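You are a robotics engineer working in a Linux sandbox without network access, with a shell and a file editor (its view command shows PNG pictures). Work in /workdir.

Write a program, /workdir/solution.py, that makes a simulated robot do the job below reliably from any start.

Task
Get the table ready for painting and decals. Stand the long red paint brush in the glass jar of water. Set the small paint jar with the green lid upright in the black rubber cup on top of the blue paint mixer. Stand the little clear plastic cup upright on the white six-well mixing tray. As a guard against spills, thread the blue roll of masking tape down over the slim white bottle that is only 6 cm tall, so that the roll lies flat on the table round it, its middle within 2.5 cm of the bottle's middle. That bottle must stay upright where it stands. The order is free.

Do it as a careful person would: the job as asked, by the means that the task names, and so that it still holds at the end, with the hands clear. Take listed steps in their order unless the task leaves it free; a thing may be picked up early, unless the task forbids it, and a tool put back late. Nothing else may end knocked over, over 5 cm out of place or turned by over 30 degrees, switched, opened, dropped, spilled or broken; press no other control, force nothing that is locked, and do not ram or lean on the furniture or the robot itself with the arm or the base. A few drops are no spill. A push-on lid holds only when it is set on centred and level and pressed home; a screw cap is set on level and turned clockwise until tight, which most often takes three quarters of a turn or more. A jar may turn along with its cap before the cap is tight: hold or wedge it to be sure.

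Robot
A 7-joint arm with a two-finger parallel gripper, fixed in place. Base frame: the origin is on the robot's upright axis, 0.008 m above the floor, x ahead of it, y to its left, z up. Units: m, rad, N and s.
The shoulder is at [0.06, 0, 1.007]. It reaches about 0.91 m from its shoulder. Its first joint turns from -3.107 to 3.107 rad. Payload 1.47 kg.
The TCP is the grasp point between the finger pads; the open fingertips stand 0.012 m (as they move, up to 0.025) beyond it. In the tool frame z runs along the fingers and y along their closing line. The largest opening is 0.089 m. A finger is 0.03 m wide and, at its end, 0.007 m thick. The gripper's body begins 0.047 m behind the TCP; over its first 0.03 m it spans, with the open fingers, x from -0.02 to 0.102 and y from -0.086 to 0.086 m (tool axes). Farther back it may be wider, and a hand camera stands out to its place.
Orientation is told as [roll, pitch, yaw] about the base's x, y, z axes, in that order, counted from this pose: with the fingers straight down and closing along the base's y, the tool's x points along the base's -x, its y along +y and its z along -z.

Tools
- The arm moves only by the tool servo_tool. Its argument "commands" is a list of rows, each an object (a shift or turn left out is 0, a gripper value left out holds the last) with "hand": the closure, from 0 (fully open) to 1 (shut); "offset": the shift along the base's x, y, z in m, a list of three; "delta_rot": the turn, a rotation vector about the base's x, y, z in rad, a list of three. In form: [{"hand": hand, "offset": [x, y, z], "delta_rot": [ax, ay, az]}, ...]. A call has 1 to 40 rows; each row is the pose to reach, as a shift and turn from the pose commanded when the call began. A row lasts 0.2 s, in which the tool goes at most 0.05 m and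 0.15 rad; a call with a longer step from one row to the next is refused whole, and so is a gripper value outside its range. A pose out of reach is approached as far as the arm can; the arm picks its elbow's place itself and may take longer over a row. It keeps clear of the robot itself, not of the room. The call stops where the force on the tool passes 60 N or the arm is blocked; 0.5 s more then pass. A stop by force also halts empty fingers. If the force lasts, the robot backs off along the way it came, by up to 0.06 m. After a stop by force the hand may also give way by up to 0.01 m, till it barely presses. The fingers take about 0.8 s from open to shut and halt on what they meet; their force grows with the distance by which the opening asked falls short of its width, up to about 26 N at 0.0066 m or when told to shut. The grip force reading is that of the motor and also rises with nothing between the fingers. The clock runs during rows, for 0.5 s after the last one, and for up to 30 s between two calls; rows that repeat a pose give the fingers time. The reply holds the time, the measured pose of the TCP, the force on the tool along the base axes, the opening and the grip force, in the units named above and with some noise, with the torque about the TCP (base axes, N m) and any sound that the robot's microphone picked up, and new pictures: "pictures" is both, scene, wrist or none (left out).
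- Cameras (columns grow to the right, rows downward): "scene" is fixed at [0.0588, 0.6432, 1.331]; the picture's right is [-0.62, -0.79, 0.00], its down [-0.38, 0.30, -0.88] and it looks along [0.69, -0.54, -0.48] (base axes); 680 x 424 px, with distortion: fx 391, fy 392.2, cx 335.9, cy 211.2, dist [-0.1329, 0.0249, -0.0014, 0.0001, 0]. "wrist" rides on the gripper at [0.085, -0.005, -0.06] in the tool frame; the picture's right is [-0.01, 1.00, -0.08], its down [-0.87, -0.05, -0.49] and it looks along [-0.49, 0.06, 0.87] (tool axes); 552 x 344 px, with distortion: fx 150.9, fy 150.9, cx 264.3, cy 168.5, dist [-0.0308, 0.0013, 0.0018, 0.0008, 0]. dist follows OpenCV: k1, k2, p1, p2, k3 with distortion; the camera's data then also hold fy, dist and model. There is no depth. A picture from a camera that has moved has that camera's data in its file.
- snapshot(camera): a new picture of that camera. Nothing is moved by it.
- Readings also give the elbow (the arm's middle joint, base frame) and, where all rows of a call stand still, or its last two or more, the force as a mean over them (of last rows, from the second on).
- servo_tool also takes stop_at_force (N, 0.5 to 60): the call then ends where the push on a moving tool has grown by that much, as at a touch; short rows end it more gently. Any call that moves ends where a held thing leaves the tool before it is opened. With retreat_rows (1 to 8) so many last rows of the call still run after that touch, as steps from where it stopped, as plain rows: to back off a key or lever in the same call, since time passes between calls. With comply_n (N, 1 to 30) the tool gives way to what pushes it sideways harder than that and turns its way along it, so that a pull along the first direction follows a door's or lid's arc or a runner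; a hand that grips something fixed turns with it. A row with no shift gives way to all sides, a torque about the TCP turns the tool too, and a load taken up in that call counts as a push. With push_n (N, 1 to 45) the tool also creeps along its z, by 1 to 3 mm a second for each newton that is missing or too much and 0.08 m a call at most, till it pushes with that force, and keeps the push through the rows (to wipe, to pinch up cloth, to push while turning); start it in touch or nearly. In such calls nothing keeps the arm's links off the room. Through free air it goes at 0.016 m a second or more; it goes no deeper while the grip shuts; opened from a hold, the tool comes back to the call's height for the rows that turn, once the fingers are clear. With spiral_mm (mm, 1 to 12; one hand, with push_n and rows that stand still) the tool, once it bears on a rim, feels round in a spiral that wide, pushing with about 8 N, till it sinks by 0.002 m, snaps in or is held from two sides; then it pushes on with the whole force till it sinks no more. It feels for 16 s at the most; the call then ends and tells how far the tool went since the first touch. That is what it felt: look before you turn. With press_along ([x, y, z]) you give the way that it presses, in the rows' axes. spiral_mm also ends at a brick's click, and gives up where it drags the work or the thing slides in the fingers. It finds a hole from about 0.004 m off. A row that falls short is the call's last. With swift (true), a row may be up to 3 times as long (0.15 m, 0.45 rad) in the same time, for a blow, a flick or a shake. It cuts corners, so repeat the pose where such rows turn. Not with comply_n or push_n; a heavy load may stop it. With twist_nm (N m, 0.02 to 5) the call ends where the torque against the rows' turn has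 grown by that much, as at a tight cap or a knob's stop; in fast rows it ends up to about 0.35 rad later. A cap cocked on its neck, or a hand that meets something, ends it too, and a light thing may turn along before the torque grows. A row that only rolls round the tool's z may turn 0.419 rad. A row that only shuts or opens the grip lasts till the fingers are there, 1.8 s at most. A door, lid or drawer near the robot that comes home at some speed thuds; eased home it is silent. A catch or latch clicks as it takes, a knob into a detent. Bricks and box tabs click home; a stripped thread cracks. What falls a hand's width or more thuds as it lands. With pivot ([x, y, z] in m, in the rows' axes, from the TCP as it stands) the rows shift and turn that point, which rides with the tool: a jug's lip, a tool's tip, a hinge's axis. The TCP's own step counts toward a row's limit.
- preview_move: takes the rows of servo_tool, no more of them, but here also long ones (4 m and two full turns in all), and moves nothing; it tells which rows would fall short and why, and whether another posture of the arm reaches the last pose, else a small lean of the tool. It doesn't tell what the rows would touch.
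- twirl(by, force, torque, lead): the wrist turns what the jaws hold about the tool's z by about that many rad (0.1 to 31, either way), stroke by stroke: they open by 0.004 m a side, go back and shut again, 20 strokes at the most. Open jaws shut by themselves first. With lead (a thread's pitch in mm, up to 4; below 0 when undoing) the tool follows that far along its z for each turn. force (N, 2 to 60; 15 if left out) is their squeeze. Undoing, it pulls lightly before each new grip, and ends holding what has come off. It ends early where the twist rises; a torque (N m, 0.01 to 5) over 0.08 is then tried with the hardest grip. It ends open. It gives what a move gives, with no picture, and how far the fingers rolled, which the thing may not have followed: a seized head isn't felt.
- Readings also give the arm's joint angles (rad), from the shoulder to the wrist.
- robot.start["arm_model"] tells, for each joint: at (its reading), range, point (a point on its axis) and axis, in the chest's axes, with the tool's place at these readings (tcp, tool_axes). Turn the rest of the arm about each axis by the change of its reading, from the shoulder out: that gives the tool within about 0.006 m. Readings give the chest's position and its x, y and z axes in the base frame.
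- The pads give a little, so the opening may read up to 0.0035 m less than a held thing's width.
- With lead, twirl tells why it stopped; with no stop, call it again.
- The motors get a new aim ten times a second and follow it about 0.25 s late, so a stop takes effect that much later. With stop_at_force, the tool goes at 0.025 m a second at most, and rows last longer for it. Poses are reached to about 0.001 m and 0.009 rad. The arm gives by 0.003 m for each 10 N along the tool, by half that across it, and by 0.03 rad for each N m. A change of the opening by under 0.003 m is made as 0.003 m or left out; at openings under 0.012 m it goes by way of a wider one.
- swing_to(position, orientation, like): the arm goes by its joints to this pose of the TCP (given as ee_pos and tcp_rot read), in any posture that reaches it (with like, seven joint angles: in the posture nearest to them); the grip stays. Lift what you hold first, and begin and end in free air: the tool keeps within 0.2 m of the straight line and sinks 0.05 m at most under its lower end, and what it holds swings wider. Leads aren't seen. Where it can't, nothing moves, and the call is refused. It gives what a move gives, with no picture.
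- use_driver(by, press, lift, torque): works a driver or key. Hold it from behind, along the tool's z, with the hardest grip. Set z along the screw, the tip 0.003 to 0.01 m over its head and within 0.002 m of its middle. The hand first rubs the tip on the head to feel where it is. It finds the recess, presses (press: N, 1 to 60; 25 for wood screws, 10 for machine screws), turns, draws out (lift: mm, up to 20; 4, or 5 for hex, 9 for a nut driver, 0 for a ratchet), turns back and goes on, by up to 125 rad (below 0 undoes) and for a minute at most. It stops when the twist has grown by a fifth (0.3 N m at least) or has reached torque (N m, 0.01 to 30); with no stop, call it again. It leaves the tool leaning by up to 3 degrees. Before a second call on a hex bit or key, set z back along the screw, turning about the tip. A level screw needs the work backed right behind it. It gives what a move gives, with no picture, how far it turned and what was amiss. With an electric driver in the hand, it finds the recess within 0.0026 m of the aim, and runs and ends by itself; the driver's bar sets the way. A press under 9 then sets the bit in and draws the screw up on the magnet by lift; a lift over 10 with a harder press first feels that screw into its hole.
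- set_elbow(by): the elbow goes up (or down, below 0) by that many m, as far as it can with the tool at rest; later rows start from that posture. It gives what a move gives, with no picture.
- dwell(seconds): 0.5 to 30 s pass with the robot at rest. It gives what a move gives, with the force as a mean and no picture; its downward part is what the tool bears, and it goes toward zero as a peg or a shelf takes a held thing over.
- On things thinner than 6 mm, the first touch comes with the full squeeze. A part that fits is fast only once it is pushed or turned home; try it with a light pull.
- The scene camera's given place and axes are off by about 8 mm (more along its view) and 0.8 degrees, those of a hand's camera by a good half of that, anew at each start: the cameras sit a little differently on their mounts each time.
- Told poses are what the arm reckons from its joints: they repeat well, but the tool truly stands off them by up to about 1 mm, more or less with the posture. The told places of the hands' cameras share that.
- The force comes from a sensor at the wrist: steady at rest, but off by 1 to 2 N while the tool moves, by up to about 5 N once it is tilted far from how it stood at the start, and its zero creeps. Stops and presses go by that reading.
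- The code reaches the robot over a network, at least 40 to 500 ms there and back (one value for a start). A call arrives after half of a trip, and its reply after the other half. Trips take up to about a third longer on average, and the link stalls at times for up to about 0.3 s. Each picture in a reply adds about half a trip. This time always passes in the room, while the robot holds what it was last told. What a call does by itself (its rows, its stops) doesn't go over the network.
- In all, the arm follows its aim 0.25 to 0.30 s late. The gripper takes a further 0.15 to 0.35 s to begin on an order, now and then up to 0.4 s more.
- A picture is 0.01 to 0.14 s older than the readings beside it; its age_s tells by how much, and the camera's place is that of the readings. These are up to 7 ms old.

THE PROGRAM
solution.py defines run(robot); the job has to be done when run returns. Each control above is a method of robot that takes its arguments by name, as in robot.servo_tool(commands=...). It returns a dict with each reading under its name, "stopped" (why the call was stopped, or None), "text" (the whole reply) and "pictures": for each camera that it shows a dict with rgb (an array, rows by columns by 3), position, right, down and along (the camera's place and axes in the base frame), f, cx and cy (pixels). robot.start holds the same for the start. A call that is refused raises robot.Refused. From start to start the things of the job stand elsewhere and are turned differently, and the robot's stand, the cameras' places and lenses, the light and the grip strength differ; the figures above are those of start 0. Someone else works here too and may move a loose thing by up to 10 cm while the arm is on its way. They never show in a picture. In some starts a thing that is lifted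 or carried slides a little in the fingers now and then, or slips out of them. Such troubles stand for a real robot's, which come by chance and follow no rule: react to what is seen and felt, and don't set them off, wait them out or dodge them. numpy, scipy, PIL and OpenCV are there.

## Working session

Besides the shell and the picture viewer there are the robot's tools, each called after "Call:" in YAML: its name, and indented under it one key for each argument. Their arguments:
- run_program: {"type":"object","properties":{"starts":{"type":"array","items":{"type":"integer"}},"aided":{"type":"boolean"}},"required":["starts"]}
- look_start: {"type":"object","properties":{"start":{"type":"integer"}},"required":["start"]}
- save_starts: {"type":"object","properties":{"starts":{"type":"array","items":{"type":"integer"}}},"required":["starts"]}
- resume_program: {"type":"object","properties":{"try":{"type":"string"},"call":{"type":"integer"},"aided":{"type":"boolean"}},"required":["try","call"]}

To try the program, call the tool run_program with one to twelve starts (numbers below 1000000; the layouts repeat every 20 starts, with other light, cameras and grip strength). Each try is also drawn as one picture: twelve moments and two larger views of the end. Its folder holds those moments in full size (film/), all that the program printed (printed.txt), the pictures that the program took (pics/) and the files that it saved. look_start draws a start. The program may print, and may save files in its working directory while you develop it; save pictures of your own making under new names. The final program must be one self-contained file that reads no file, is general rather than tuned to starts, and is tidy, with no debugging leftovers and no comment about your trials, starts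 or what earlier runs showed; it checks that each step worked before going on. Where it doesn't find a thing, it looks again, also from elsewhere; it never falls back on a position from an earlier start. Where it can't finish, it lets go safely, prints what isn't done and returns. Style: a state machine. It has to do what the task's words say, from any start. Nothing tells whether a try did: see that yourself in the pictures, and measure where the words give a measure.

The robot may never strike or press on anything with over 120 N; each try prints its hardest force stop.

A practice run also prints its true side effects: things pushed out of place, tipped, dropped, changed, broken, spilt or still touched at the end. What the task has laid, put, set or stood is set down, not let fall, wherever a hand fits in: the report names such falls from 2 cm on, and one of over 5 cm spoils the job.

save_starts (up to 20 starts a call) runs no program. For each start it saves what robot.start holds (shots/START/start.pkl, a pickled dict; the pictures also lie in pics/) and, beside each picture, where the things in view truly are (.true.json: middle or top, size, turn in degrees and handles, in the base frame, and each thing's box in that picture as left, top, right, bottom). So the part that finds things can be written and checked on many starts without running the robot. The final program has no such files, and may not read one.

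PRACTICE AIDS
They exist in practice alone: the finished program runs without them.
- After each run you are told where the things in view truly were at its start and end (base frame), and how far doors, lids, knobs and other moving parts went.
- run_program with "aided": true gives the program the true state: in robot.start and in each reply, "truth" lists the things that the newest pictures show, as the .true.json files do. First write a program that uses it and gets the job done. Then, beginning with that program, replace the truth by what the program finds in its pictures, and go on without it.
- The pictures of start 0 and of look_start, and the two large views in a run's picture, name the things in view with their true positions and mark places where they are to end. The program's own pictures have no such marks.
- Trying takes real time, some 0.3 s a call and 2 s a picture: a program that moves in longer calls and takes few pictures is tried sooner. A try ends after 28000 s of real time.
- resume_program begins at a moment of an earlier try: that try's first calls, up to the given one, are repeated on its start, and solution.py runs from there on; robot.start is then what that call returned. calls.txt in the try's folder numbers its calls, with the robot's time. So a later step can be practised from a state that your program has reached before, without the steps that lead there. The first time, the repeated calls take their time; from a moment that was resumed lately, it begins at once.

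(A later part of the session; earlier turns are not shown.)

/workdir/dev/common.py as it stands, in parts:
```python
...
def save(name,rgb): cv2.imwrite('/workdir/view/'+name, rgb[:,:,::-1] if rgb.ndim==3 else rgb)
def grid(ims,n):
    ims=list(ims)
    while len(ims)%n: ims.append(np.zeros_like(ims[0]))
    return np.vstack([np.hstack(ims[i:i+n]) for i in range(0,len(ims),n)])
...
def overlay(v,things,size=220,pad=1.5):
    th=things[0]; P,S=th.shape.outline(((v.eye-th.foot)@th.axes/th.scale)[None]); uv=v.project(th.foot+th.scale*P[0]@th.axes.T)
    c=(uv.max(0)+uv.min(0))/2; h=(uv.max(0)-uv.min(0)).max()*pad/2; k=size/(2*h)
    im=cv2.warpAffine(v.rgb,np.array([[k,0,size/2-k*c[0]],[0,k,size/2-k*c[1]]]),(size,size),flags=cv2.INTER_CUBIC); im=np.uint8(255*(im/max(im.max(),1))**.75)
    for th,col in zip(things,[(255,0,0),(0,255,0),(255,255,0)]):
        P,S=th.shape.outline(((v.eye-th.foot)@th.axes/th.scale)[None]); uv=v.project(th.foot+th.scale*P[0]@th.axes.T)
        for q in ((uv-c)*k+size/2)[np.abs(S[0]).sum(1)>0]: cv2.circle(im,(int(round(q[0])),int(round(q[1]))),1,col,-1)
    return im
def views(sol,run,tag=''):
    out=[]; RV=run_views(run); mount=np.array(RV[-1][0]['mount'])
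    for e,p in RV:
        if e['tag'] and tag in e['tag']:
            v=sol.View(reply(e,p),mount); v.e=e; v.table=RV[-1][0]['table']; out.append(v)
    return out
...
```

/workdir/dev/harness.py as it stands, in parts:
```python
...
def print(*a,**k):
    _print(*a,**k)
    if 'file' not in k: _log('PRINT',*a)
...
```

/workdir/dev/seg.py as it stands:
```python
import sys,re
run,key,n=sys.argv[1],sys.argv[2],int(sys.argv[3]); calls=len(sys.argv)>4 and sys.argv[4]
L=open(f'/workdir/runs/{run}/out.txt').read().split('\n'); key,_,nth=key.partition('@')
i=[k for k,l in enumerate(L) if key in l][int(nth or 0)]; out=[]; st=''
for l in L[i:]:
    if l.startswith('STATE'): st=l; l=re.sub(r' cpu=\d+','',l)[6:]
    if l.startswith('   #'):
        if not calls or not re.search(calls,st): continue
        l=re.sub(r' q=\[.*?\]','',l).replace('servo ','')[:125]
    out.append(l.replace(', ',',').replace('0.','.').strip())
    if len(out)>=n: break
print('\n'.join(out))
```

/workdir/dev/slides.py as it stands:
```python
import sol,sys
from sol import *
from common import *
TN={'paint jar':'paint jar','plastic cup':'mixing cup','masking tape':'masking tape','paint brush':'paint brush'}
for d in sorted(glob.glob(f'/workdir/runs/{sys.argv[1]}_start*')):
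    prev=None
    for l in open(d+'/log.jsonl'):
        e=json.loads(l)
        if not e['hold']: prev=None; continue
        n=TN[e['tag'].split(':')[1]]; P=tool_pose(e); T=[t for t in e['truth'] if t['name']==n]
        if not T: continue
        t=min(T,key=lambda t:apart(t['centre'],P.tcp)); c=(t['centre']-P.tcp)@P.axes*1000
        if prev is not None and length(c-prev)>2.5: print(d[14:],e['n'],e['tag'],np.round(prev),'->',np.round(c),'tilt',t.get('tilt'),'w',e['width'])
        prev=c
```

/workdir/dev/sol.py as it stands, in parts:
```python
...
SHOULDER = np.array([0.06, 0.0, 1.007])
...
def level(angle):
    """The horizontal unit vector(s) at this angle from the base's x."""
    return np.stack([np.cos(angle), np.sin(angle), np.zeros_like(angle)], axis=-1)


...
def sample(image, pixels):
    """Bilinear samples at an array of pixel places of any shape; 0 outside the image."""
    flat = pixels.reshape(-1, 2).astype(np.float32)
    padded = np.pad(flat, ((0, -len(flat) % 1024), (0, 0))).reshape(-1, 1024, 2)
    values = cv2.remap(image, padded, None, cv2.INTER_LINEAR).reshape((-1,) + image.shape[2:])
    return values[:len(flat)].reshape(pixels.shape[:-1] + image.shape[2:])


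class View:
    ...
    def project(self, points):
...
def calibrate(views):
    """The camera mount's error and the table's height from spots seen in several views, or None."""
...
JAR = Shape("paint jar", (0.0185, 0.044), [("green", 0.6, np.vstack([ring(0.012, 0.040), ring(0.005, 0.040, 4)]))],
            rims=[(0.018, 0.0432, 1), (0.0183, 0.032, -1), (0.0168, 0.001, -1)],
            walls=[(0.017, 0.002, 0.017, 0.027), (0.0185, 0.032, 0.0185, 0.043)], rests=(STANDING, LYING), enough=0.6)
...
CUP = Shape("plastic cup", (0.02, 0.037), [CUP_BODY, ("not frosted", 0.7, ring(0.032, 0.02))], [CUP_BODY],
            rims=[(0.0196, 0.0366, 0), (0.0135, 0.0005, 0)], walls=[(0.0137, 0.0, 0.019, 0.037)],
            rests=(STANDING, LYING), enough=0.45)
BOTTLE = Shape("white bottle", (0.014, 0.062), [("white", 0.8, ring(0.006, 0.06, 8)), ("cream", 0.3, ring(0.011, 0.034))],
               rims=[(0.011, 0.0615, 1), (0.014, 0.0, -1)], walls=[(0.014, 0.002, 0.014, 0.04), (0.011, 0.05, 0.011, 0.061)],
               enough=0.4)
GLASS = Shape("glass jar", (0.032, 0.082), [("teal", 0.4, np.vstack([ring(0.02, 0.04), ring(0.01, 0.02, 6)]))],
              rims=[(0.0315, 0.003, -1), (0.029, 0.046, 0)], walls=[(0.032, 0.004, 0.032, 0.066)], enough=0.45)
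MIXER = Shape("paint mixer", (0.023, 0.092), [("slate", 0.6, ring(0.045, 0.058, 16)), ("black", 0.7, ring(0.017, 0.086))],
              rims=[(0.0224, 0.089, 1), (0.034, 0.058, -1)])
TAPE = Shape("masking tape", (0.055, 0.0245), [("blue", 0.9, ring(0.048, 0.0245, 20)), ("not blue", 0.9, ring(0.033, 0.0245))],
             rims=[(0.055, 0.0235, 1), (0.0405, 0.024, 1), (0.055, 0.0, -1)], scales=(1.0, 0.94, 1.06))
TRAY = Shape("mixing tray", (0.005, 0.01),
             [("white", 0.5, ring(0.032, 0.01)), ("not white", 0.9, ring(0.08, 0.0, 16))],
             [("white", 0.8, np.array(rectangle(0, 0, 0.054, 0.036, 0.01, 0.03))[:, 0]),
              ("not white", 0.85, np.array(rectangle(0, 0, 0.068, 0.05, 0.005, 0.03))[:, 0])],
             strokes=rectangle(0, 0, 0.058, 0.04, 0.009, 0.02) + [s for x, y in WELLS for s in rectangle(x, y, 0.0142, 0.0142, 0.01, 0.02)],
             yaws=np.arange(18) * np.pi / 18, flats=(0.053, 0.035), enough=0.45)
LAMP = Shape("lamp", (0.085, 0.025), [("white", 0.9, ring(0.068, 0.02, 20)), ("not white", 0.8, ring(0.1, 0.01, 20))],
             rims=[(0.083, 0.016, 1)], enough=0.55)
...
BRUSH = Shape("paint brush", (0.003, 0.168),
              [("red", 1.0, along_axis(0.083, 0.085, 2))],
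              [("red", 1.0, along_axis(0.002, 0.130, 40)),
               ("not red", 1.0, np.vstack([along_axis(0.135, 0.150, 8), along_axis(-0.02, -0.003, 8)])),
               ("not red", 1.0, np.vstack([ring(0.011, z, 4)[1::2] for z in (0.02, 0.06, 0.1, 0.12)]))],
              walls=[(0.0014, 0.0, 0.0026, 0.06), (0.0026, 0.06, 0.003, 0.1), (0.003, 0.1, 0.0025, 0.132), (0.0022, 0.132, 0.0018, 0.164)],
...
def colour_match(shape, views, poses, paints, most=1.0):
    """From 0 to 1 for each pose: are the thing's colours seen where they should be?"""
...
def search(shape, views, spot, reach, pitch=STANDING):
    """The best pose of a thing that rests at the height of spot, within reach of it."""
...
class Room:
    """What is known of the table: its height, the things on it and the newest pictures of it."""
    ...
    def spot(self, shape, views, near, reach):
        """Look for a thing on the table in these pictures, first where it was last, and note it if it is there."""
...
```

Call:
run_program:
  starts: [0,1,2,3,5,7,9,12,13,14,15,19]
  aided: true

```text
start 0: the program ran to its end; ended at 306 s after 144 calls; force stops 0; side effects: none; picture: runs/011_start0/film.png
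truly, at the start (base frame, m): paint brush middle [0.379, 0.068, 0.755], turned 138.0 degrees; rinsing jar middle [0.735, 0.018, 0.793], turned -60.0 degrees; paint jar middle [0.535, 0.076, 0.772], turned -59.0 degrees; rubber cup of the mixer top [0.607, -0.027, 0.835], turned -49.0 degrees; mixing cup middle [0.335, 0.191, 0.771], turned 68.0 degrees; six-well mixing tray middle [0.665, 0.458, 0.757], turned -132.0 degrees; masking tape middle [0.433, 0.232, 0.764], turned -49.0 degrees; decal solution bottle middle [0.551, 0.203, 0.782], turned -49.0 degrees; mixer cup middle [0.607, -0.027, 0.834], slid to -0.0 (shut 0.0, open 0.004); jar lid middle [0.535, 0.076, 0.79], turned -59.0 degrees; paint mixer middle [0.607, -0.027, 0.788], turned -49.0 degrees; paint mixer plug middle [0.782, -0.137, 0.892], turned -139.0 degrees
truly, at the end (base frame, m): paint brush middle [0.753, 0.016, 0.826], turned 172.0 degrees; rinsing jar middle [0.735, 0.018, 0.793], turned -60.0 degrees; paint jar middle [0.606, -0.028, 0.855], turned -71.0 degrees; rubber cup of the mixer top [0.607, -0.027, 0.835], turned -49.0 degrees; mixing cup middle [0.652, 0.445, 0.781], turned -72.0 degrees; six-well mixing tray middle [0.665, 0.458, 0.757], turned -132.0 degrees; masking tape middle [0.554, 0.189, 0.764], turned -85.0 degrees; white work table top [0.27, 0.555, 0.752], turned -49.0 degrees; decal solution bottle middle [0.551, 0.203, 0.782], turned -49.0 degrees; bottle cap middle [0.551, 0.203, 0.81], turned -49.0 degrees; jar lid middle [0.606, -0.028, 0.873], turned -71.0 degrees; mixer cup middle [0.607, -0.027, 0.834], slid to -0.0 (shut 0.0, open 0.004); paint mixer middle [0.607, -0.027, 0.788], turned -49.0 degrees; model seat middle [0.413, 0.319, 0.765], turned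 127.0 degrees; model seat middle [0.432, 0.332, 0.765], turned 120.0 degrees; jar lid middle [0.525, 0.34, 0.79], turned -34.0 degrees
truly, parts that move: mixer cup slides from 0 (shut) to 4 (open) mm: -0 at the start, -0 to 0.2 on the way, -0 at the end; mixer switch turns from -14 (shut) to 14 (open) degrees: -14 at the start, -14 to -14 on the way, -14 at the end; nipper handle turns from 0 (shut) to 19 (open) degrees: -0 at the start, -0 to -0 on the way, -0 at the end; desk lamp switch slides from 0 (shut) to 2 (open) mm: -0 at the start, -0 to -0 on the way, -0 at the end

start 1: the program ran to its end; ended at 522 s after 260 calls; force stops 0; side effects: brush red on the floor; picture: runs/011_start1/film.png
truly, at the start (base frame, m): paint brush middle [0.546, -0.085, 0.767], turned 140.0 degrees; rinsing jar middle [0.822, -0.023, 0.805], turned -58.0 degrees; paint jar middle [0.603, 0.053, 0.784], turned -62.0 degrees; rubber cup of the mixer top [0.674, -0.061, 0.847], turned -48.0 degrees; mixing cup middle [0.435, 0.103, 0.783], turned 158.0 degrees; six-well mixing tray middle [0.724, 0.414, 0.769], turned 169.0 degrees; masking tape middle [0.496, 0.196, 0.776], turned -48.0 degrees; decal solution bottle middle [0.615, 0.169, 0.794], turned -48.0 degrees; jar lid middle [0.603, 0.053, 0.802], turned -62.0 degrees; bottle cap middle [0.615, 0.169, 0.822], turned -48.0 degrees; mixer cup middle [0.674, -0.061, 0.846], slid to -0.0 (shut 0.0, open 0.004); front seat base middle [0.335, 0.248, 0.769], turned 14.0 degrees; model seat middle [0.455, 0.27, 0.777], turned 129.0 degrees; paint mixer middle [0.674, -0.061, 0.8], turned -48.0 degrees; model seat middle [0.474, 0.284, 0.777], turned 122.0 degrees; seat painting stick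 middle [0.463, 0.277, 0.765], turned 36.0 degrees
truly, at the end (base frame, m): rinsing jar middle [0.822, -0.023, 0.805], turned -58.0 degrees; paint jar middle [0.675, -0.061, 0.867], turned -62.0 degrees; rubber cup of the mixer top [0.674, -0.061, 0.847], turned -48.0 degrees; mixing cup middle [0.706, 0.417, 0.793], turned 122.0 degrees; six-well mixing tray middle [0.724, 0.414, 0.769], turned 169.0 degrees; masking tape middle [0.616, 0.154, 0.776], turned -63.0 degrees; white work table top [0.327, 0.515, 0.764], turned -48.0 degrees; decal solution bottle middle [0.615, 0.169, 0.794], turned -48.0 degrees; bottle cap middle [0.615, 0.169, 0.822], turned -48.0 degrees; jar lid middle [0.675, -0.061, 0.885], turned -62.0 degrees; model seat middle [0.455, 0.27, 0.777], turned 129.0 degrees; mixer cup middle [0.674, -0.061, 0.846], slid to -0.0 (shut 0.0, open 0.004); front seat base middle [0.335, 0.248, 0.769], turned 14.0 degrees; model seat middle [0.474, 0.284, 0.777], turned 122.0 degrees; seat painting stick middle [0.463, 0.277, 0.765], turned 36.0 degrees; model seat middle [0.492, 0.298, 0.777], turned 127.0 degrees
truly, parts that move: mixer cup slides from 0 (shut) to 4 (open) mm: -0 at the start, -0 to -0 on the way, -0 at the end; mixer switch turns from -14 (shut) to 14 (open) degrees: -14 at the start, -14 to -14 on the way, -14 at the end; nipper handle turns from 0 (shut) to 19 (open) degrees: -0 at the start, -0 to -0 on the way, -0 at the end; desk lamp switch slides from 0 (shut) to 2 (open) mm: -0 at the start, -0 to -0 on the way, -0 at the end; leaf of the pointed tweezers turns from 0 (shut) to 1 (open) degrees: -0 at the start, -0 to -0 on the way, -0 at the end
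align: stopped in row 5: the held thing left the tool; the commanded pose is now the measured one
locate: the paint brush is not to be seen
locate: the paint brush is not to be seen
Not done: the brush is not in the glass jar.

start 2: the program ran to its end; ended at 273 s after 119 calls; force stops 0; side effects: none; picture: runs/011_start2/film.png
truly, at the start (base frame, m): paint brush middle [0.316, -0.249, 0.765], turned 80.0 degrees; rinsing jar middle [0.481, -0.598, 0.803], turned -95.0 degrees; paint jar middle [0.37, -0.401, 0.782], turned -107.0 degrees; rubber cup of the mixer top [0.361, -0.521, 0.845], turned -93.0 degrees; mixing cup middle [0.283, -0.144, 0.78], turned -140.0 degrees; six-well mixing tray middle [0.692, -0.207, 0.767], turned -90.0 degrees; masking tape middle [0.418, -0.214, 0.774], turned -93.0 degrees; white work table top [0.528, 0.131, 0.762], turned -93.0 degrees; decal solution bottle middle [0.483, -0.317, 0.792], turned -93.0 degrees; mixer cup middle [0.361, -0.521, 0.843], slid to -0.0 (shut 0.0, open 0.004); jar lid middle [0.37, -0.401, 0.8], turned -107.0 degrees; paint mixer middle [0.361, -0.521, 0.798], turned -93.0 degrees
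truly, at the end (base frame, m): paint brush middle [0.49, -0.613, 0.836], turned 119.0 degrees; rinsing jar middle [0.481, -0.598, 0.803], turned -95.0 degrees; paint jar middle [0.361, -0.519, 0.865], turned -119.0 degrees; rubber cup of the mixer top [0.361, -0.521, 0.844], turned -93.0 degrees; mixing cup middle [0.692, -0.189, 0.79], turned 27.0 degrees; six-well mixing tray middle [0.692, -0.207, 0.767], turned -90.0 degrees; masking tape middle [0.471, -0.327, 0.774], turned -131.0 degrees; white work table top [0.528, 0.131, 0.762], turned -93.0 degrees; decal solution bottle middle [0.483, -0.317, 0.792], turned -93.0 degrees; bottle cap middle [0.483, -0.317, 0.82], turned -93.0 degrees; jar lid middle [0.361, -0.519, 0.882], turned -119.0 degrees; model seat middle [0.443, -0.132, 0.774], turned 84.0 degrees; mixer cup middle [0.361, -0.521, 0.843], slid to -0.0 (shut 0.0, open 0.004); model seat middle [0.466, -0.136, 0.774], turned 77.0 degrees; seat painting stick middle [0.453, -0.133, 0.763], turned -9.0 degrees; model seat middle [0.488, -0.14, 0.774], turned 82.0 degrees
truly, parts that move: mixer cup slides from 0 (shut) to 4 (open) mm: -0 at the start, -0 to 0.2 on the way, -0 at the end; mixer switch turns from -14 (shut) to 14 (open) degrees: -14 at the start, -14 to -14 on the way, -14 at the end; nipper handle turns from 0 (shut) to 19 (open) degrees: -0 at the start, -0 to -0 on the way, -0 at the end; desk lamp switch slides from 0 (shut) to 2 (open) mm: -0 at the start, -0 to -0 on the way, -0 at the end

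start 3: the program ran to its end; ended at 296 s after 137 calls; force stops 0; side effects: none; picture: runs/011_start3/film.png
truly, at the start (base frame, m): paint brush middle [0.508, 0.094, 0.77], turned -28.0 degrees; rinsing jar middle [0.811, 0.102, 0.808], turned -49.0 degrees; paint jar middle [0.574, 0.141, 0.788], turned -46.0 degrees; rubber cup of the mixer top [0.678, 0.05, 0.85], turned -40.0 degrees; mixing cup middle [0.409, 0.182, 0.786], turned 67.0 degrees; six-well mixing tray middle [0.594, 0.492, 0.772], turned -147.0 degrees; masking tape middle [0.466, 0.281, 0.78], turned -40.0 degrees; decal solution bottle middle [0.588, 0.27, 0.798], turned -40.0 degrees; mixer switch middle [0.661, -0.016, 0.799], turned to -14.0 degrees (shut -14.0, open 14.0); mixer cup middle [0.678, 0.05, 0.849], slid to -0.0 (shut 0.0, open 0.004)
truly, at the end (base frame, m): paint brush middle [0.829, 0.1, 0.842], turned 172.0 degrees; rinsing jar middle [0.811, 0.102, 0.808], turned -49.0 degrees; paint jar middle [0.676, 0.051, 0.871], turned -57.0 degrees; rubber cup of the mixer top [0.678, 0.05, 0.85], turned -40.0 degrees; mixing cup middle [0.58, 0.482, 0.796], turned 44.0 degrees; six-well mixing tray middle [0.594, 0.492, 0.772], turned -147.0 degrees; masking tape middle [0.595, 0.255, 0.78], turned -52.0 degrees; white work table top [0.256, 0.575, 0.767], turned -40.0 degrees; decal solution bottle middle [0.588, 0.27, 0.798], turned -40.0 degrees; bottle cap middle [0.588, 0.27, 0.825], turned -40.0 degrees; jar lid middle [0.676, 0.051, 0.888], turned -57.0 degrees; mixer cup middle [0.678, 0.05, 0.849], slid to -0.0 (shut 0.0, open 0.004); model seat middle [0.416, 0.349, 0.78], turned 137.0 degrees; front seat base middle [0.3, 0.311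, 0.773], turned 22.0 degrees; seat painting stick middle [0.423, 0.356, 0.768], turned 44.0 degrees; model seat middle [0.432, 0.365, 0.78], turned 130.0 degrees
truly, parts that move: mixer switch turns from -14 (shut) to 14 (open) degrees: -14 at the start, -14 to -14 on the way, -14 at the end; mixer cup slides from 0 (shut) to 4 (open) mm: -0 at the start, -0 to -0 on the way, -0 at the end; nipper handle turns from 0 (shut) to 19 (open) degrees: -0 at the start, -0 to -0 on the way, -0 at the end; desk lamp switch slides from 0 (shut) to 2 (open) mm: -0 at the start, -0 to -0 on the way, -0 at the end

start 5: the program ran to its end; ended at 240 s after 113 calls; force stops 0; side effects: none; picture: runs/011_start5/film.png
truly, at the start (base frame, m): paint brush middle [0.45, 0.034, 0.773], turned 138.0 degrees; rinsing jar middle [0.764, -0.033, 0.811], turned -37.0 degrees; paint jar middle [0.544, 0.046, 0.79], turned -44.0 degrees; rubber cup of the mixer top [0.63, -0.058, 0.853], turned -50.0 degrees; mixing cup middle [0.338, 0.136, 0.789], turned -29.0 degrees; six-well mixing tray middle [0.678, 0.379, 0.775], turned -138.0 degrees; masking tape middle [0.463, 0.206, 0.783], turned -50.0 degrees; white work table top [0.308, 0.532, 0.77], turned -50.0 degrees; decal solution bottle middle [0.58, 0.174, 0.8], turned -50.0 degrees; brush cap middle [0.305, 0.451, 0.809], turned 14.0 degrees; jar lid middle [0.557, 0.311, 0.808], turned -35.0 degrees; model seat middle [0.448, 0.308, 0.783], turned 132.0 degrees; model seat middle [0.431, 0.293, 0.783], turned 127.0 degrees; nipper handle middle [0.368, 0.321, 0.776], turned to -0.0 degrees (shut 0.0, open 19.0); model seat middle [0.466, 0.323, 0.783], turned 136.0 degrees; model seat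 middle [0.414, 0.278, 0.783], turned 134.0 degrees
truly, at the end (base frame, m): paint brush middle [0.781, -0.038, 0.845], turned 163.0 degrees; rinsing jar middle [0.764, -0.032, 0.811], turned -37.0 degrees; paint jar middle [0.629, -0.059, 0.873], turned -45.0 degrees; rubber cup of the mixer top [0.63, -0.058, 0.853], turned -50.0 degrees; mixing cup middle [0.691, 0.39, 0.799], turned 127.0 degrees; six-well mixing tray middle [0.678, 0.379, 0.775], turned -138.0 degrees; masking tape middle [0.583, 0.157, 0.783], turned -63.0 degrees; white work table top [0.308, 0.532, 0.77], turned -50.0 degrees; decal solution bottle middle [0.58, 0.174, 0.8], turned -50.0 degrees; bottle cap middle [0.58, 0.174, 0.828], turned -50.0 degrees; jar lid middle [0.629, -0.059, 0.891], turned -45.0 degrees; mixer cup middle [0.63, -0.058, 0.852], slid to -0.0 (shut 0.0, open 0.004); model seat middle [0.414, 0.278, 0.783], turned 134.0 degrees; model seat middle [0.431, 0.293, 0.783], turned 127.0 degrees; seat painting stick middle [0.421, 0.285, 0.771], turned 41.0 degrees; paint mixer middle [0.63, -0.058, 0.806], turned -50.0 degrees
truly, parts that move: nipper handle turns from 0 (shut) to 19 (open) degrees: -0 at the start, -0 to -0 on the way, -0 at the end; leaf of the pointed tweezers turns from 0 (shut) to 1 (open) degrees: -0 at the start, -0 to -0 on the way, -0 at the end; mixer cup slides from 0 (shut) to 4 (open) mm: -0 at the start, -0 to 0.7 on the way, -0 at the end; mixer switch turns from -14 (shut) to 14 (open) degrees: -14 at the start, -14 to -14 on the way, -14 at the end; desk lamp switch slides from 0 (shut) to 2 (open) mm: -0 at the start, -0 to -0 on the way, -0 at the end

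start 7: the program ran to its end; ended at 257 s after 111 calls; force stops 0; side effects: none; picture: runs/011_start7/film.png
truly, at the start (base frame, m): paint brush middle [0.466, 0.094, 0.765], turned -44.0 degrees; rinsing jar middle [0.748, 0.114, 0.803], turned -29.0 degrees; paint jar middle [0.539, 0.14, 0.782], turned -31.0 degrees; rubber cup of the mixer top [0.627, 0.06, 0.845], turned -42.0 degrees; mixing cup middle [0.46, 0.178, 0.781], turned -60.0 degrees; six-well mixing tray middle [0.569, 0.552, 0.767], turned 64.0 degrees; masking tape middle [0.423, 0.297, 0.775], turned -42.0 degrees; white work table top [0.223, 0.598, 0.762], turned -42.0 degrees; decal solution bottle middle [0.545, 0.282, 0.792], turned -42.0 degrees; brush cap middle [0.232, 0.517, 0.801], turned 22.0 degrees; front seat base middle [0.258, 0.333, 0.767], turned 20.0 degrees; front seat base middle [0.228, 0.398, 0.767], turned 55.0 degrees; sprue nippers middle [0.281, 0.411, 0.768], turned -42.0 degrees; half-round file middle [0.189, 0.416, 0.767], turned -86.0 degrees; nipper handle middle [0.313, 0.398, 0.768], turned to -0.0 degrees (shut 0.0, open 19.0); spare wheel carrier middle [0.207, 0.457, 0.765], turned -42.0 degrees
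truly, at the end (base frame, m): paint brush middle [0.766, 0.114, 0.836], turned 177.0 degrees; rinsing jar middle [0.748, 0.114, 0.803], turned -29.0 degrees; paint jar middle [0.626, 0.059, 0.865], turned -31.0 degrees; rubber cup of the mixer top [0.627, 0.06, 0.845], turned -42.0 degrees; mixing cup middle [0.576, 0.569, 0.791], turned -84.0 degrees; six-well mixing tray middle [0.569, 0.553, 0.767], turned 64.0 degrees; masking tape middle [0.551, 0.267, 0.775], turned -55.0 degrees; white work table top [0.223, 0.598, 0.762], turned -42.0 degrees; decal solution bottle middle [0.545, 0.282, 0.792], turned -42.0 degrees; jar lid middle [0.626, 0.059, 0.883], turned -31.0 degrees; bottle cap middle [0.545, 0.282, 0.82], turned -42.0 degrees; mixer cup middle [0.627, 0.06, 0.844], slid to -0.0 (shut 0.0, open 0.004); paint mixer middle [0.627, 0.06, 0.798], turned -42.0 degrees; model seat middle [0.375, 0.367, 0.775], turned 135.0 degrees; mixer switch middle [0.608, -0.006, 0.794], turned to -14.0 degrees (shut -14.0, open 14.0); model seat middle [0.392, 0.383, 0.775], turned 128.0 degrees
truly, parts that move: nipper handle turns from 0 (shut) to 19 (open) degrees: -0 at the start, -0 to -0 on the way, -0 at the end; leaf of the pointed tweezers turns from 0 (shut) to 1 (open) degrees: -0 at the start, -0 to -0 on the way, -0 at the end; mixer cup slides from 0 (shut) to 4 (open) mm: -0 at the start, -0 to 0.3 on the way, -0 at the end; mixer switch turns from -14 (shut) to 14 (open) degrees: -14 at the start, -14 to -14 on the way, -14 at the end; desk lamp switch slides from 0 (shut) to 2 (open) mm: -0 at the start, -0 to -0 on the way, -0 at the end

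start 9: the program ran to its end; ended at 247 s after 121 calls; force stops 0; side effects: none; picture: runs/011_start9/film.png
truly, at the start (base frame, m): paint brush middle [0.333, 0.3, 0.763], turned -19.0 degrees; rinsing jar middle [0.558, 0.478, 0.8], turned -19.0 degrees; paint jar middle [0.376, 0.377, 0.78], turned 1.0 degrees; rubber cup of the mixer top [0.492, 0.357, 0.842], turned -5.0 degrees; mixing cup middle [0.093, 0.301, 0.778], turned -155.0 degrees; six-well mixing tray middle [0.227, 0.722, 0.764], turned -114.0 degrees; masking tape middle [0.186, 0.421, 0.771], turned -5.0 degrees; decal solution bottle middle [0.291, 0.483, 0.79], turned -5.0 degrees; jar lid middle [0.177, 0.562, 0.797], turned 10.0 degrees; model seat middle [0.104, 0.475, 0.772], turned 179.0 degrees; model seat middle [0.106, 0.498, 0.772], turned 172.0 degrees; brush cap middle [-0.099, 0.48, 0.798], turned 59.0 degrees; model seat middle [0.107, 0.521, 0.772], turned 177.0 degrees; model seat middle [0.109, 0.544, 0.772], turned -179.0 degrees; nipper handle middle [0.037, 0.434, 0.766], turned to -0.0 degrees (shut 0.0, open 19.0); seat painting stick middle [0.104, 0.485, 0.76], turned 86.0 degrees
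truly, at the end (base frame, m): paint brush middle [0.573, 0.488, 0.834], turned -147.0 degrees; rinsing jar middle [0.558, 0.478, 0.8], turned -19.0 degrees; paint jar middle [0.49, 0.356, 0.863], turned -11.0 degrees; rubber cup of the mixer top [0.492, 0.357, 0.842], turned -5.0 degrees; mixing cup middle [0.235, 0.737, 0.788], turned -90.0 degrees; six-well mixing tray middle [0.227, 0.723, 0.764], turned -114.0 degrees; masking tape middle [0.303, 0.476, 0.771], turned -19.0 degrees; white work table top [-0.156, 0.539, 0.759], turned -5.0 degrees; decal solution bottle middle [0.29, 0.484, 0.79], turned -5.0 degrees; bottle cap middle [0.29, 0.484, 0.817], turned -5.0 degrees; jar lid middle [0.49, 0.356, 0.88], turned -11.0 degrees; mixer cup middle [0.492, 0.357, 0.841], slid to -0.0 (shut 0.0, open 0.004); paint mixer middle [0.492, 0.357, 0.796], turned -5.0 degrees; model seat middle [0.104, 0.475, 0.772], turned 179.0 degrees; mixer switch middle [0.517, 0.293, 0.791], turned to -14.0 degrees (shut -14.0, open 14.0); jar lid middle [0.177, 0.562, 0.797], turned 10.0 degrees
truly, parts that move: nipper handle turns from 0 (shut) to 19 (open) degrees: -0 at the start, -0 to -0 on the way, -0 at the end; leaf of the pointed tweezers turns from 0 (shut) to 1 (open) degrees: -0 at the start, -0 to -0 on the way, -0 at the end; mixer cup slides from 0 (shut) to 4 (open) mm: -0 at the start, -0 to 0.2 on the way, -0 at the end; mixer switch turns from -14 (shut) to 14 (open) degrees: -14 at the start, -14 to -14 on the way, -14 at the end; desk lamp switch slides from 0 (shut) to 2 (open) mm: -0 at the start, -0 to -0 on the way, -0 at the end

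start 12: the program ran to its end; ended at 12 s after 6 calls; force stops 0; side effects: none; picture: runs/011_start12/film.png
truly, at the start (base frame, m): paint brush middle [0.242, 0.3, 0.767], turned 156.0 degrees; rinsing jar middle [0.482, 0.532, 0.805], turned 11.0 degrees; paint jar middle [0.299, 0.416, 0.785], turned -14.0 degrees; rubber cup of the mixer top [0.425, 0.395, 0.847], turned 1.0 degrees; mixing cup middle [0.041, 0.335, 0.783], turned -107.0 degrees; six-well mixing tray middle [-0.014, 0.737, 0.769], turned -38.0 degrees; masking tape middle [0.114, 0.431, 0.777], turned 1.0 degrees; white work table top [-0.237, 0.517, 0.764], turned 1.0 degrees; decal solution bottle middle [0.213, 0.502, 0.795], turned 1.0 degrees; brush cap middle [-0.175, 0.463, 0.803], turned 64.0 degrees; nipper handle middle [-0.036, 0.43, 0.771], turned to -0.0 degrees (shut 0.0, open 19.0); sprue nippers middle [-0.068, 0.418, 0.771], turned 1.0 degrees; cement bottle middle [-0.175, 0.463, 0.793], turned 64.0 degrees; front seat base middle [-0.098, 0.372, 0.77], turned 98.0 degrees; model seat middle [0.031, 0.45, 0.777], turned 178.0 degrees; model seat middle [0.033, 0.473, 0.777], turned 171.0 degrees
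truly, at the end (base frame, m): paint brush middle [0.242, 0.3, 0.767], turned 156.0 degrees; rinsing jar middle [0.482, 0.532, 0.805], turned 11.0 degrees; paint jar middle [0.299, 0.416, 0.785], turned -14.0 degrees; rubber cup of the mixer top [0.425, 0.395, 0.847], turned 1.0 degrees; mixing cup middle [0.041, 0.335, 0.783], turned -107.0 degrees; six-well mixing tray middle [-0.014, 0.737, 0.769], turned -38.0 degrees; masking tape middle [0.114, 0.431, 0.777], turned 1.0 degrees; white work table top [-0.237, 0.517, 0.764], turned 1.0 degrees; decal solution bottle middle [0.213, 0.502, 0.795], turned 1.0 degrees; half-round file middle [-0.138, 0.359, 0.769], turned -43.0 degrees; brush cap middle [-0.175, 0.463, 0.803], turned 64.0 degrees; front seat base middle [-0.098, 0.372, 0.77], turned 98.0 degrees; front seat base middle [-0.032, 0.345, 0.77], turned 63.0 degrees; spare wheel carrier middle [-0.153, 0.403, 0.768], turned 1.0 degrees; rear seat base middle [-0.209, 0.379, 0.768], turned -9.0 degrees; leaf of the pointed tweezers middle [-0.223, 0.37, 0.771], turned to -0.0 degrees (shut 0.0, open 1.0)
truly, parts that move: nipper handle turns from 0 (shut) to 19 (open) degrees: -0 at the start, -0 to -0 on the way, -0 at the end; leaf of the pointed tweezers turns from 0 (shut) to 1 (open) degrees: -0 at the start, -0 to -0 on the way, -0 at the end
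survey: the arm fell short
Not done: the brush is not in the glass jar.
Not done: the paint jar is not in the mixer's cup.
Not done: the plastic cup is not on the mixing tray.
Not done: the masking tape is not round the white bottle.

start 13: the program ran to its end; ended at 841 s after 428 calls; force stops 0; side effects: none; picture: runs/011_start13/film.png
truly, at the start (base frame, m): paint brush middle [0.381, 0.082, 0.762], turned 123.0 degrees; rinsing jar middle [0.749, 0.059, 0.8], turned -25.0 degrees; paint jar middle [0.546, 0.091, 0.779], turned -59.0 degrees; rubber cup of the mixer top [0.626, -0.001, 0.842], turned -41.0 degrees; mixing cup middle [0.305, 0.2, 0.778], turned 14.0 degrees; six-well mixing tray middle [0.621, 0.493, 0.764], turned -8.0 degrees; masking tape middle [0.428, 0.235, 0.771], turned -123.0 degrees; white work table top [0.215, 0.532, 0.759], turned -41.0 degrees; decal solution bottle middle [0.541, 0.22, 0.789], turned -41.0 degrees; mixer cup middle [0.626, -0.001, 0.841], slid to -0.0 (shut 0.0, open 0.004); jar lid middle [0.546, 0.091, 0.797], turned -59.0 degrees; bottle cap middle [0.541, 0.22, 0.817], turned -41.0 degrees; paint mixer middle [0.626, -0.001, 0.795], turned -41.0 degrees; paint mixer plug middle [0.814, -0.087, 0.899], turned -131.0 degrees; model seat middle [0.376, 0.306, 0.772], turned 135.0 degrees; desk lamp middle [0.755, 0.188, 0.987], turned -91.0 degrees
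truly, at the end (base frame, m): paint brush middle [0.767, 0.059, 0.834], turned 175.0 degrees; rinsing jar middle [0.749, 0.059, 0.8], turned -25.0 degrees; paint jar middle [0.625, -0.001, 0.862], turned -70.0 degrees; rubber cup of the mixer top [0.626, -0.001, 0.842], turned -41.0 degrees; mixing cup middle [0.638, 0.489, 0.788], turned -58.0 degrees; six-well mixing tray middle [0.621, 0.493, 0.764], turned -8.0 degrees; masking tape middle [0.547, 0.206, 0.771], turned -136.0 degrees; white work table top [0.215, 0.532, 0.759], turned -41.0 degrees; decal solution bottle middle [0.541, 0.22, 0.789], turned -41.0 degrees; bottle cap middle [0.541, 0.22, 0.817], turned -41.0 degrees; jar lid middle [0.625, -0.001, 0.88], turned -70.0 degrees; mixer cup middle [0.626, -0.001, 0.841], slid to -0.0 (shut 0.0, open 0.004); paint mixer middle [0.626, -0.001, 0.795], turned -41.0 degrees; model seat middle [0.376, 0.306, 0.772], turned 135.0 degrees; model seat middle [0.393, 0.321, 0.772], turned 128.0 degrees; seat painting stick middle [0.383, 0.313, 0.76], turned 42.0 degrees
truly, parts that move: mixer cup slides from 0 (shut) to 4 (open) mm: -0 at the start, -0 to 0.3 on the way, -0 at the end; mixer switch turns from -14 (shut) to 14 (open) degrees: -14 at the start, -14 to -14 on the way, -14 at the end; nipper handle turns from 0 (shut) to 19 (open) degrees: -0 at the start, -0 to -0 on the way, -0 at the end; desk lamp switch slides from 0 (shut) to 2 (open) mm: -0 at the start, -0 to -0 on the way, -0 at the end; leaf of the pointed tweezers turns from 0 (shut) to 1 (open) degrees: -0 at the start, -0 to -0 on the way, -0 at the end
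approach: the paint jar does not stay where it is seen
approach: the paint jar does not stay where it is seen
approach: the paint jar is not to be seen

start 14: the program did not end by itself; ended at 37 s after 19 calls; force stops 0; side effects: none; picture: runs/011_start14/film.png
truly, at the start (base frame, m): paint brush middle [0.451, 0.083, 0.757], turned -36.0 degrees; rinsing jar middle [0.792, 0.091, 0.795], turned -40.0 degrees; paint jar middle [0.574, 0.114, 0.775], turned -37.0 degrees; rubber cup of the mixer top [0.672, 0.035, 0.837], turned -39.0 degrees; mixing cup middle [0.319, 0.177, 0.773], turned -32.0 degrees; six-well mixing tray middle [0.593, 0.571, 0.759], turned -46.0 degrees; masking tape middle [0.455, 0.26, 0.767], turned -39.0 degrees; white work table top [0.238, 0.549, 0.754], turned -39.0 degrees; decal solution bottle middle [0.576, 0.252, 0.785], turned -39.0 degrees; brush cap middle [0.251, 0.469, 0.793], turned 25.0 degrees; nipper handle middle [0.338, 0.354, 0.761], turned to -0.0 degrees (shut 0.0, open 19.0); sprue nippers middle [0.306, 0.365, 0.761], turned -39.0 degrees; cement bottle middle [0.251, 0.469, 0.783], turned 25.0 degrees; model seat middle [0.419, 0.344, 0.767], turned 131.0 degrees; model seat middle [0.403, 0.327, 0.767], turned 138.0 degrees; model seat middle [0.435, 0.36, 0.767], turned 136.0 degrees
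truly, at the end (base frame, m): paint brush middle [0.451, 0.083, 0.757], turned -36.0 degrees; rinsing jar middle [0.792, 0.091, 0.795], turned -40.0 degrees; paint jar middle [0.574, 0.114, 0.775], turned -37.0 degrees; rubber cup of the mixer top [0.672, 0.035, 0.837], turned -39.0 degrees; six-well mixing tray middle [0.593, 0.571, 0.759], turned -46.0 degrees; masking tape middle [0.455, 0.26, 0.767], turned -39.0 degrees; decal solution bottle middle [0.576, 0.252, 0.785], turned -39.0 degrees; mixer cup middle [0.672, 0.035, 0.836], slid to -0.0 (shut 0.0, open 0.004); jar lid middle [0.574, 0.114, 0.792], turned -37.0 degrees; mixer switch middle [0.657, -0.032, 0.786], turned to -14.0 degrees (shut -14.0, open 14.0); paint mixer middle [0.672, 0.035, 0.791], turned -39.0 degrees; bottle cap middle [0.576, 0.252, 0.812], turned -39.0 degrees; paint mixer cord middle [0.816, -0.011, 0.783]; paint mixer plug middle [0.864, -0.042, 0.894], turned -129.0 degrees; model seat middle [0.403, 0.327, 0.767], turned 138.0 degrees; seat painting stick middle [0.409, 0.335, 0.755], turned 45.0 degrees
truly, parts that move: nipper handle turns from 0 (shut) to 19 (open) degrees: -0 at the start, -0 to -0 on the way, -0 at the end; leaf of the pointed tweezers turns from 0 (shut) to 1 (open) degrees: -0 at the start, -0 to -0 on the way, -0 at the end; mixer cup slides from 0 (shut) to 4 (open) mm: -0 at the start, -0 to -0 on the way, -0 at the end; mixer switch turns from -14 (shut) to 14 (open) degrees: -14 at the start, -14 to -14 on the way, -14 at the end

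start 15: the program ran to its end; ended at 305 s after 123 calls; force stops 0; side effects: none; picture: runs/011_start15/film.png
truly, at the start (base frame, m): paint brush middle [0.298, -0.249, 0.77], turned 115.0 degrees; rinsing jar middle [0.516, -0.546, 0.807], turned -92.0 degrees; paint jar middle [0.392, -0.35, 0.787], turned -77.0 degrees; rubber cup of the mixer top [0.396, -0.482, 0.849], turned -90.0 degrees; mixing cup middle [0.405, -0.297, 0.785], turned 110.0 degrees; six-well mixing tray middle [0.709, -0.062, 0.771], turned -107.0 degrees; masking tape middle [0.436, -0.172, 0.779], turned -90.0 degrees; white work table top [0.526, 0.178, 0.766], turned -90.0 degrees; decal solution bottle middle [0.506, -0.272, 0.797], turned -90.0 degrees; mixer switch middle [0.334, -0.511, 0.798], turned to -14.0 degrees (shut -14.0, open 14.0); mixer cup middle [0.396, -0.482, 0.848], slid to -0.0 (shut 0.0, open 0.004); jar lid middle [0.392, -0.35, 0.804], turned -77.0 degrees; paint mixer middle [0.396, -0.482, 0.803], turned -90.0 degrees
truly, at the end (base frame, m): paint brush middle [0.526, -0.561, 0.841], turned 123.0 degrees; rinsing jar middle [0.516, -0.546, 0.807], turned -92.0 degrees; paint jar middle [0.396, -0.481, 0.87], turned -41.0 degrees; rubber cup of the mixer top [0.396, -0.482, 0.849], turned -90.0 degrees; mixing cup middle [0.715, -0.045, 0.795], turned 179.0 degrees; six-well mixing tray middle [0.709, -0.062, 0.771], turned -107.0 degrees; masking tape middle [0.496, -0.284, 0.779], turned -114.0 degrees; white work table top [0.526, 0.178, 0.766], turned -90.0 degrees; decal solution bottle middle [0.506, -0.272, 0.797], turned -90.0 degrees; bottle cap middle [0.506, -0.272, 0.824], turned -90.0 degrees; jar lid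 middle [0.396, -0.481, 0.887], turned -41.0 degrees; mixer cup middle [0.396, -0.482, 0.848], slid to -0.0 (shut 0.0, open 0.004); model seat middle [0.456, -0.089, 0.779], turned 87.0 degrees; model seat middle [0.479, -0.091, 0.779], turned 80.0 degrees; seat painting stick middle [0.466, -0.09, 0.767], turned -6.0 degrees; model seat middle [0.502, -0.094, 0.779], turned 85.0 degrees
truly, parts that move: mixer switch turns from -14 (shut) to 14 (open) degrees: -14 at the start, -14 to -14 on the way, -14 at the end; mixer cup slides from 0 (shut) to 4 (open) mm: -0 at the start, -0 to 0.2 on the way, -0 at the end; paints drawer slides from 0 (shut) to 340 (open) mm: 54.1 at the start, 54.1 to 54.1 on the way, 54.1 at the end; nipper handle turns from 0 (shut) to 19 (open) degrees: -0 at the start, -0 to -0 on the way, -0 at the end; desk lamp switch slides from 0 (shut) to 2 (open) mm: -0 at the start, -0 to -0 on the way, -0 at the end

start 19: the program ran to its end; ended at 236 s after 109 calls; force stops 0; side effects: none; picture: runs/011_start19/film.png
truly, at the start (base frame, m): paint brush middle [0.368, 0.173, 0.764], turned 141.0 degrees; rinsing jar middle [0.781, -0.011, 0.802], turned -47.0 degrees; paint jar middle [0.549, 0.059, 0.782], turned -59.0 degrees; rubber cup of the mixer top [0.636, -0.045, 0.844], turned -51.0 degrees; mixing cup middle [0.518, 0.109, 0.78], turned 111.0 degrees; six-well mixing tray middle [0.688, 0.376, 0.766], turned 42.0 degrees; masking tape middle [0.472, 0.221, 0.774], turned -51.0 degrees; decal solution bottle middle [0.589, 0.188, 0.792], turned -51.0 degrees; jar lid middle [0.549, 0.059, 0.799], turned -59.0 degrees; mixer cup middle [0.636, -0.045, 0.843], slid to -0.0 (shut 0.0, open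 0.004); paint mixer middle [0.636, -0.045, 0.798], turned -51.0 degrees; bottle cap middle [0.589, 0.188, 0.819], turned -51.0 degrees; front seat base middle [0.314, 0.283, 0.767], turned 11.0 degrees; model seat middle [0.436, 0.298, 0.774], turned 126.0 degrees
truly, at the end (base frame, m): paint brush middle [0.799, -0.016, 0.836], turned 167.0 degrees; rinsing jar middle [0.781, -0.011, 0.802], turned -47.0 degrees; paint jar middle [0.635, -0.045, 0.865], turned -11.0 degrees; rubber cup of the mixer top [0.636, -0.045, 0.844], turned -51.0 degrees; mixing cup middle [0.701, 0.389, 0.79], turned 86.0 degrees; six-well mixing tray middle [0.688, 0.376, 0.766], turned 42.0 degrees; masking tape middle [0.592, 0.172, 0.774], turned -64.0 degrees; white work table top [0.322, 0.55, 0.761], turned -51.0 degrees; decal solution bottle middle [0.589, 0.188, 0.792], turned -51.0 degrees; bottle cap middle [0.589, 0.188, 0.819], turned -51.0 degrees; jar lid middle [0.635, -0.045, 0.882], turned -11.0 degrees; mixer cup middle [0.636, -0.045, 0.843], slid to -0.0 (shut 0.0, open 0.004); paint mixer middle [0.636, -0.045, 0.798], turned -51.0 degrees; model seat middle [0.436, 0.298, 0.774], turned 126.0 degrees; model seat middle [0.455, 0.311, 0.774], turned 119.0 degrees; mixer switch middle [0.607, -0.107, 0.793], turned to -14.0 degrees (shut -14.0, open 14.0)
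truly, parts that move: mixer cup slides from 0 (shut) to 4 (open) mm: -0 at the start, -0 to 0.3 on the way, -0 at the end; mixer switch turns from -14 (shut) to 14 (open) degrees: -14 at the start, -14 to -14 on the way, -14 at the end; nipper handle turns from 0 (shut) to 19 (open) degrees: -0 at the start, -0 to -0 on the way, -0 at the end; desk lamp switch slides from 0 (shut) to 2 (open) mm: -0 at the start, -0 to -0 on the way, -0 at the end
```

```bash
cd /workdir; tail -5 runs/011_start14/out.txt | cut -c1-200; cat runs/011_start14/printed.txt | tail -5; ls runs/011_start14; echo; cat runs/011_start12/out.txt | cut -c1-190 | head -9; echo; python dev/seg.py 011_start1 'grasp:paint brush' 22 'grasp|lift|align'; echo; python dev/seg.py 011_start13 'locate:paint jar' 16; cd dev; python slides.py 011
```

```text
  spot  glass jar s=0.78 m=[0.7966, 0.0909, 0.7942] tilt=0 yaw=0 sc=1.00 ERR=[5.0, -0.0, -1.0] ttilt=0
  spot  mixing tray s=0.66 m=[0.5952, 0.5739, 0.7582] tilt=0 yaw=134 sc=1.00 ERR=[2.0, 3.0, -1.0] ttilt=0
  spot  white bottle s=0.79 m=[0.579, 0.2535, 0.7842] tilt=0 yaw=0 sc=1.00 ERR=[3.0, 2.0, -1.0] ttilt=0
  spot  masking tape s=0.98 m=[0.456, 0.2613, 0.7655] tilt=0 yaw=0 sc=1.05 ERR=[1.0, 1.0, -2.0] ttilt=0
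  spot  paint jar s=0.81 m=[0.5752, 0.1146, 0.7752] tilt=0 yaw=0 sc=1.00 ERR=[1.0, 1.0, 0.0] ttilt=0
calls.txt
film
film.png
log.jsonl
out.txt
pics
printed.txt
solution.py

STATE survey: cpu=0
   #1 swing t=2.3 p=[-0.0397, 0.3662, 0.9968] F=[0.0, -0.3, -0.6] w=0.0887 g=0.0 q=[1.8, -0.6, 0.0, 2.6, 0.0, 0.8, -0.0]   
   #2 servo t=3.4 p=[-0.0407, 0.3667, 0.9968] F=[-0.2, 0.1, -0.4] w=0.0887 g=0.0 q=[1.8, -0.6, 0.0, 2.6, 0.0, 0.8, -0.0]   
   #3 servo t=4.5 p=[-0.0407, 0.3667, 0.9968] F=[-0.3, 0.0, -0.3] w=0.0887 g=0.1 q=[1.8, -0.6, 0.0, 2.6, 0.0, 0.8, -0.0] PIC  
   #4 servo t=6.5 p=[0.1122, 0.3769, 0.9975] F=[0.5, -0.3, -0.6] w=0.0887 g=0.0 q=[1.5, -0.6, -0.1, 2.6, -0.1, 0.8, 0.1]   
   #5 servo t=7.5 p=[0.1117, 0.3769, 0.9977] F=[0.3, -0.2, -0.5] w=0.0887 g=0.0 q=[1.5, -0.6, -0.1, 2.6, -0.1, 0.8, 0.1] PIC  
   #6 servo t=11.7 p=[-0.125, 0.3122, 0.997] F=[-0.5, 0.1, -0.5] w=0.0887 g=0.1 q=[3.1, -1.0, -0.8, 2.6, -0.8, 1.1, 0.6]   
PRINT survey: the arm fell short
STATE finish: cpu=0

grasp:paint brush
#37 t=93.2 p=[.5477,-.0872,.7962] F=[.1,.1,-.5] w=.0217 g=.1
#38 t=95.4 p=[.5477,-.0879,.789] F=[.2,-.5,.2] w=.0217 g=.4  stopped in row 8: the force on the tool changed b
#39 t=96.3 p=[.5477,-.0877,.789] F=[.4,-.4,-.1] w=.0217 g=.1
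#40 t=98.3 p=[.5476,-.0878,.7886] F=[.3,.1,-.4] w=.0057 g=26.3
lift:paint brush
#41 t=99.3 p=[.5471,-.088,.818] F=[.3,-.3,-.6] w=.0057 g=26.2
#42 t=10.2 p=[.5474,-.0882,.8183] F=[.2,-.4,-.8] w=.0057 g=25.6 PIC
inspect paint brush s=.00 m=[.5443,-.0856,.7967] tilt=90 yaw=140 sc=1.00 ERR=[-2.0,-1.0,-.0] ttilt=1 in tool [-.004,-.0,.0216] [-1.0,-.02,.0]
align:paint brush
seat [.8195,-.0235,.8718,-.1172,-1.1842,-.0986] cost=.045
#43 t=101.9 p=[.5472,-.0878,.9684] F=[.2,-.2,-.3] w=.0 g=21.7  stopped in row 5: the held thing left the tool;
PRINT align: stopped in row 5: the held thing left the tool; the commanded pose is now the measured one
recover:paint brush
choose:paint brush
locate:paint brush
spot  glass jar s=.73 m=[.8224,-.0218,.805] tilt=0 yaw=0 sc=1.00 ERR=[.0,1.0,.0] ttilt=0
spot paint brush None
weak paint brush s=.23 m=[.2465,.5354,.767] tilt=90 yaw=149 sc=1.00 ERR=[-231.0,672.0,76.0] ttilt=150
spot paint brush None
weak paint brush s=.26 m=[.3157,.4926,.767] tilt=90 yaw=-57 sc=1.00 ERR=[-161.0,63.0,76.0] ttilt=150
spot paint brush None

locate:paint jar
spot  paint jar s=.62 m=[.4961,.3539,.7812] tilt=0 yaw=0 sc=1.00 ERR=[.0,2.0,2.0] ttilt=0
approach:paint jar
seat [.6226,.0013,.8879,-.0007,-.3,-.0024] cost=.006
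seat [.6217,.0013,.8875,-.001,-.42,-.0024] cost=.007
grip [.494,.353,.805,-.016,-.3,-.054] awk=.000 clut=.00
weak paint jar s=.45 m=[.5021,.3587,.7812] tilt=0 yaw=0 sc=1.00 ERR=[6.0,7.0,2.0] ttilt=0
weak paint jar s=.44 m=[.5021,.3585,.7812] tilt=0 yaw=0 sc=1.00 ERR=[6.0,7.0,2.0] ttilt=0
spot paint jar None
weak paint jar s=.58 m=[.4959,.3543,.7812] tilt=0 yaw=0 sc=1.00 ERR=[-.0,2.0,2.0] ttilt=0
weak paint jar s=.58 m=[.4961,.3544,.7812] tilt=0 yaw=0 sc=1.00 ERR=[.0,2.0,2.0] ttilt=0
spot paint jar None
spot  paint jar s=.67 m=[.4954,.3529,.7812] tilt=0 yaw=0 sc=1.00 ERR=[-51.0,262.0,2.0] ttilt=0
spot  paint jar s=.61 m=[.4965,.3536,.7812] tilt=0 yaw=0 sc=1.00 ERR=[1.0,2.0,2.0] ttilt=0
seat [.6226,.0013,.8879,-.0007,-.3,-.0024] cost=.006
seat [.6217,.0013,.8875,-.001,-.42,-.0024] cost=.007
011_start15 95 align:plastic cup [-5. -0. 20.] -> [-6.  2. 19.] tilt 4 w 0.0363
```

```bash
cd /workdir/dev; tail -3 ../runs/011_start14/calls.txt; wc -c ../runs/011_start14/printed.txt; export OMP_NUM_THREADS=1; python - <<'EOF'
import sol,time,resource
from sol import *
from common import *
cv2.setNumThreads(1)
def mem(): return resource.getrusage(resource.RUSAGE_SELF).ru_maxrss//1024
V=views(sol,'011_start14'); S=V[:2]+V[-5:]; print(len(V),mem())
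room=Room(); room.mount,room.table=calibrate(S); print(mem())
for sh in (LAMP, MIXER, GLASS, TRAY, BOTTLE, TAPE, JAR, CUP, BRUSH):
    t=time.time(); r=room.spot(sh,S,SHOULDER+.4*level(.3),.7); print(sh.name,r and round(r.score,2),round(time.time()-t,1),mem())
V=views(sol,'011_start13'); S=[v for v in V if v.e['tag']=='survey:']; S=S[:2]+S[-5:]; ims=[]
for c in ([.546,.091,.759],[.496,.352,.759]):
    t=search(JAR,S,np.array(c),.02); print(t.score,colour_match(JAR,S,t.pose[None],JAR.paints))
    print(np.array([np.median(sample(v.tones,v.project(t.foot+JAR.paints[0][2])),axis=0) for v in S]).round(2).tolist())
    ims+=[overlay(v,[t],130,2.2) for v in S]
save('f.png',grid(ims,7))
EOF
grep -m12 spot ../runs/011_start13/out.txt | grep jar
```

```text
17 33.1 s servo_tool
18 35.8 s servo_tool
19 36.6 s servo_tool
0 ../runs/011_start14/printed.txt
8 100
337
lamp 0.84 2.1 384
paint mixer 0.92 0.9 384
glass jar 0.78 1.2 419
mixing tray 0.67 1.9 419
white bottle 0.79 1.3 419
masking tape 0.98 1.6 419
paint jar 0.81 2.1 419
plastic cup 0.61 3.5 503
paint brush 0.73 1.5 503
0.8175277016283937 [1.]
[[-0.6800000071525574, -0.14000000059604645, 0.17000000178813934], [-0.7699999809265137, -0.20999999344348907, 0.20999999344348907], [-0.7300000190734863, -0.1599999964237213, 0.1899999976158142], [-0.44999998807907104, -0.03999999910593033, 0.10000000149011612], [-0.49000000953674316, -0.07999999821186066, 0.11999999731779099], [-0.550000011920929, -0.07000000029802322, 0.11999999731779099], [-0.7799999713897705, -0.20999999344348907, 0.20000000298023224]]
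0.775877363380342 [0.96047163]
[[-0.30000001192092896, -0.44999998807907104, 0.10000000149011612], [-0.3100000023841858, -0.44999998807907104, 0.10000000149011612], [-0.30000001192092896, -0.44999998807907104, 0.10000000149011612], [-0.28999999165534973, -0.44999998807907104, 0.10000000149011612], [-0.23999999463558197, -0.36000001430511475, 0.07000000029802322], [-0.28999999165534973, -0.46000000834465027, 0.10999999940395355], [-0.28999999165534973, -0.46000000834465027, 0.10000000149011612]]
  spot  glass jar s=0.85 m=[0.7486, 0.0601, 0.8] tilt=0 yaw=0 sc=1.00 ERR=[-0.0, 1.0, 0.0] ttilt=0
  spot  paint jar s=0.76 m=[0.4955, 0.3522, 0.781] tilt=0 yaw=0 sc=1.00 ERR=[-50.0, 261.0, 2.0] ttilt=0
```

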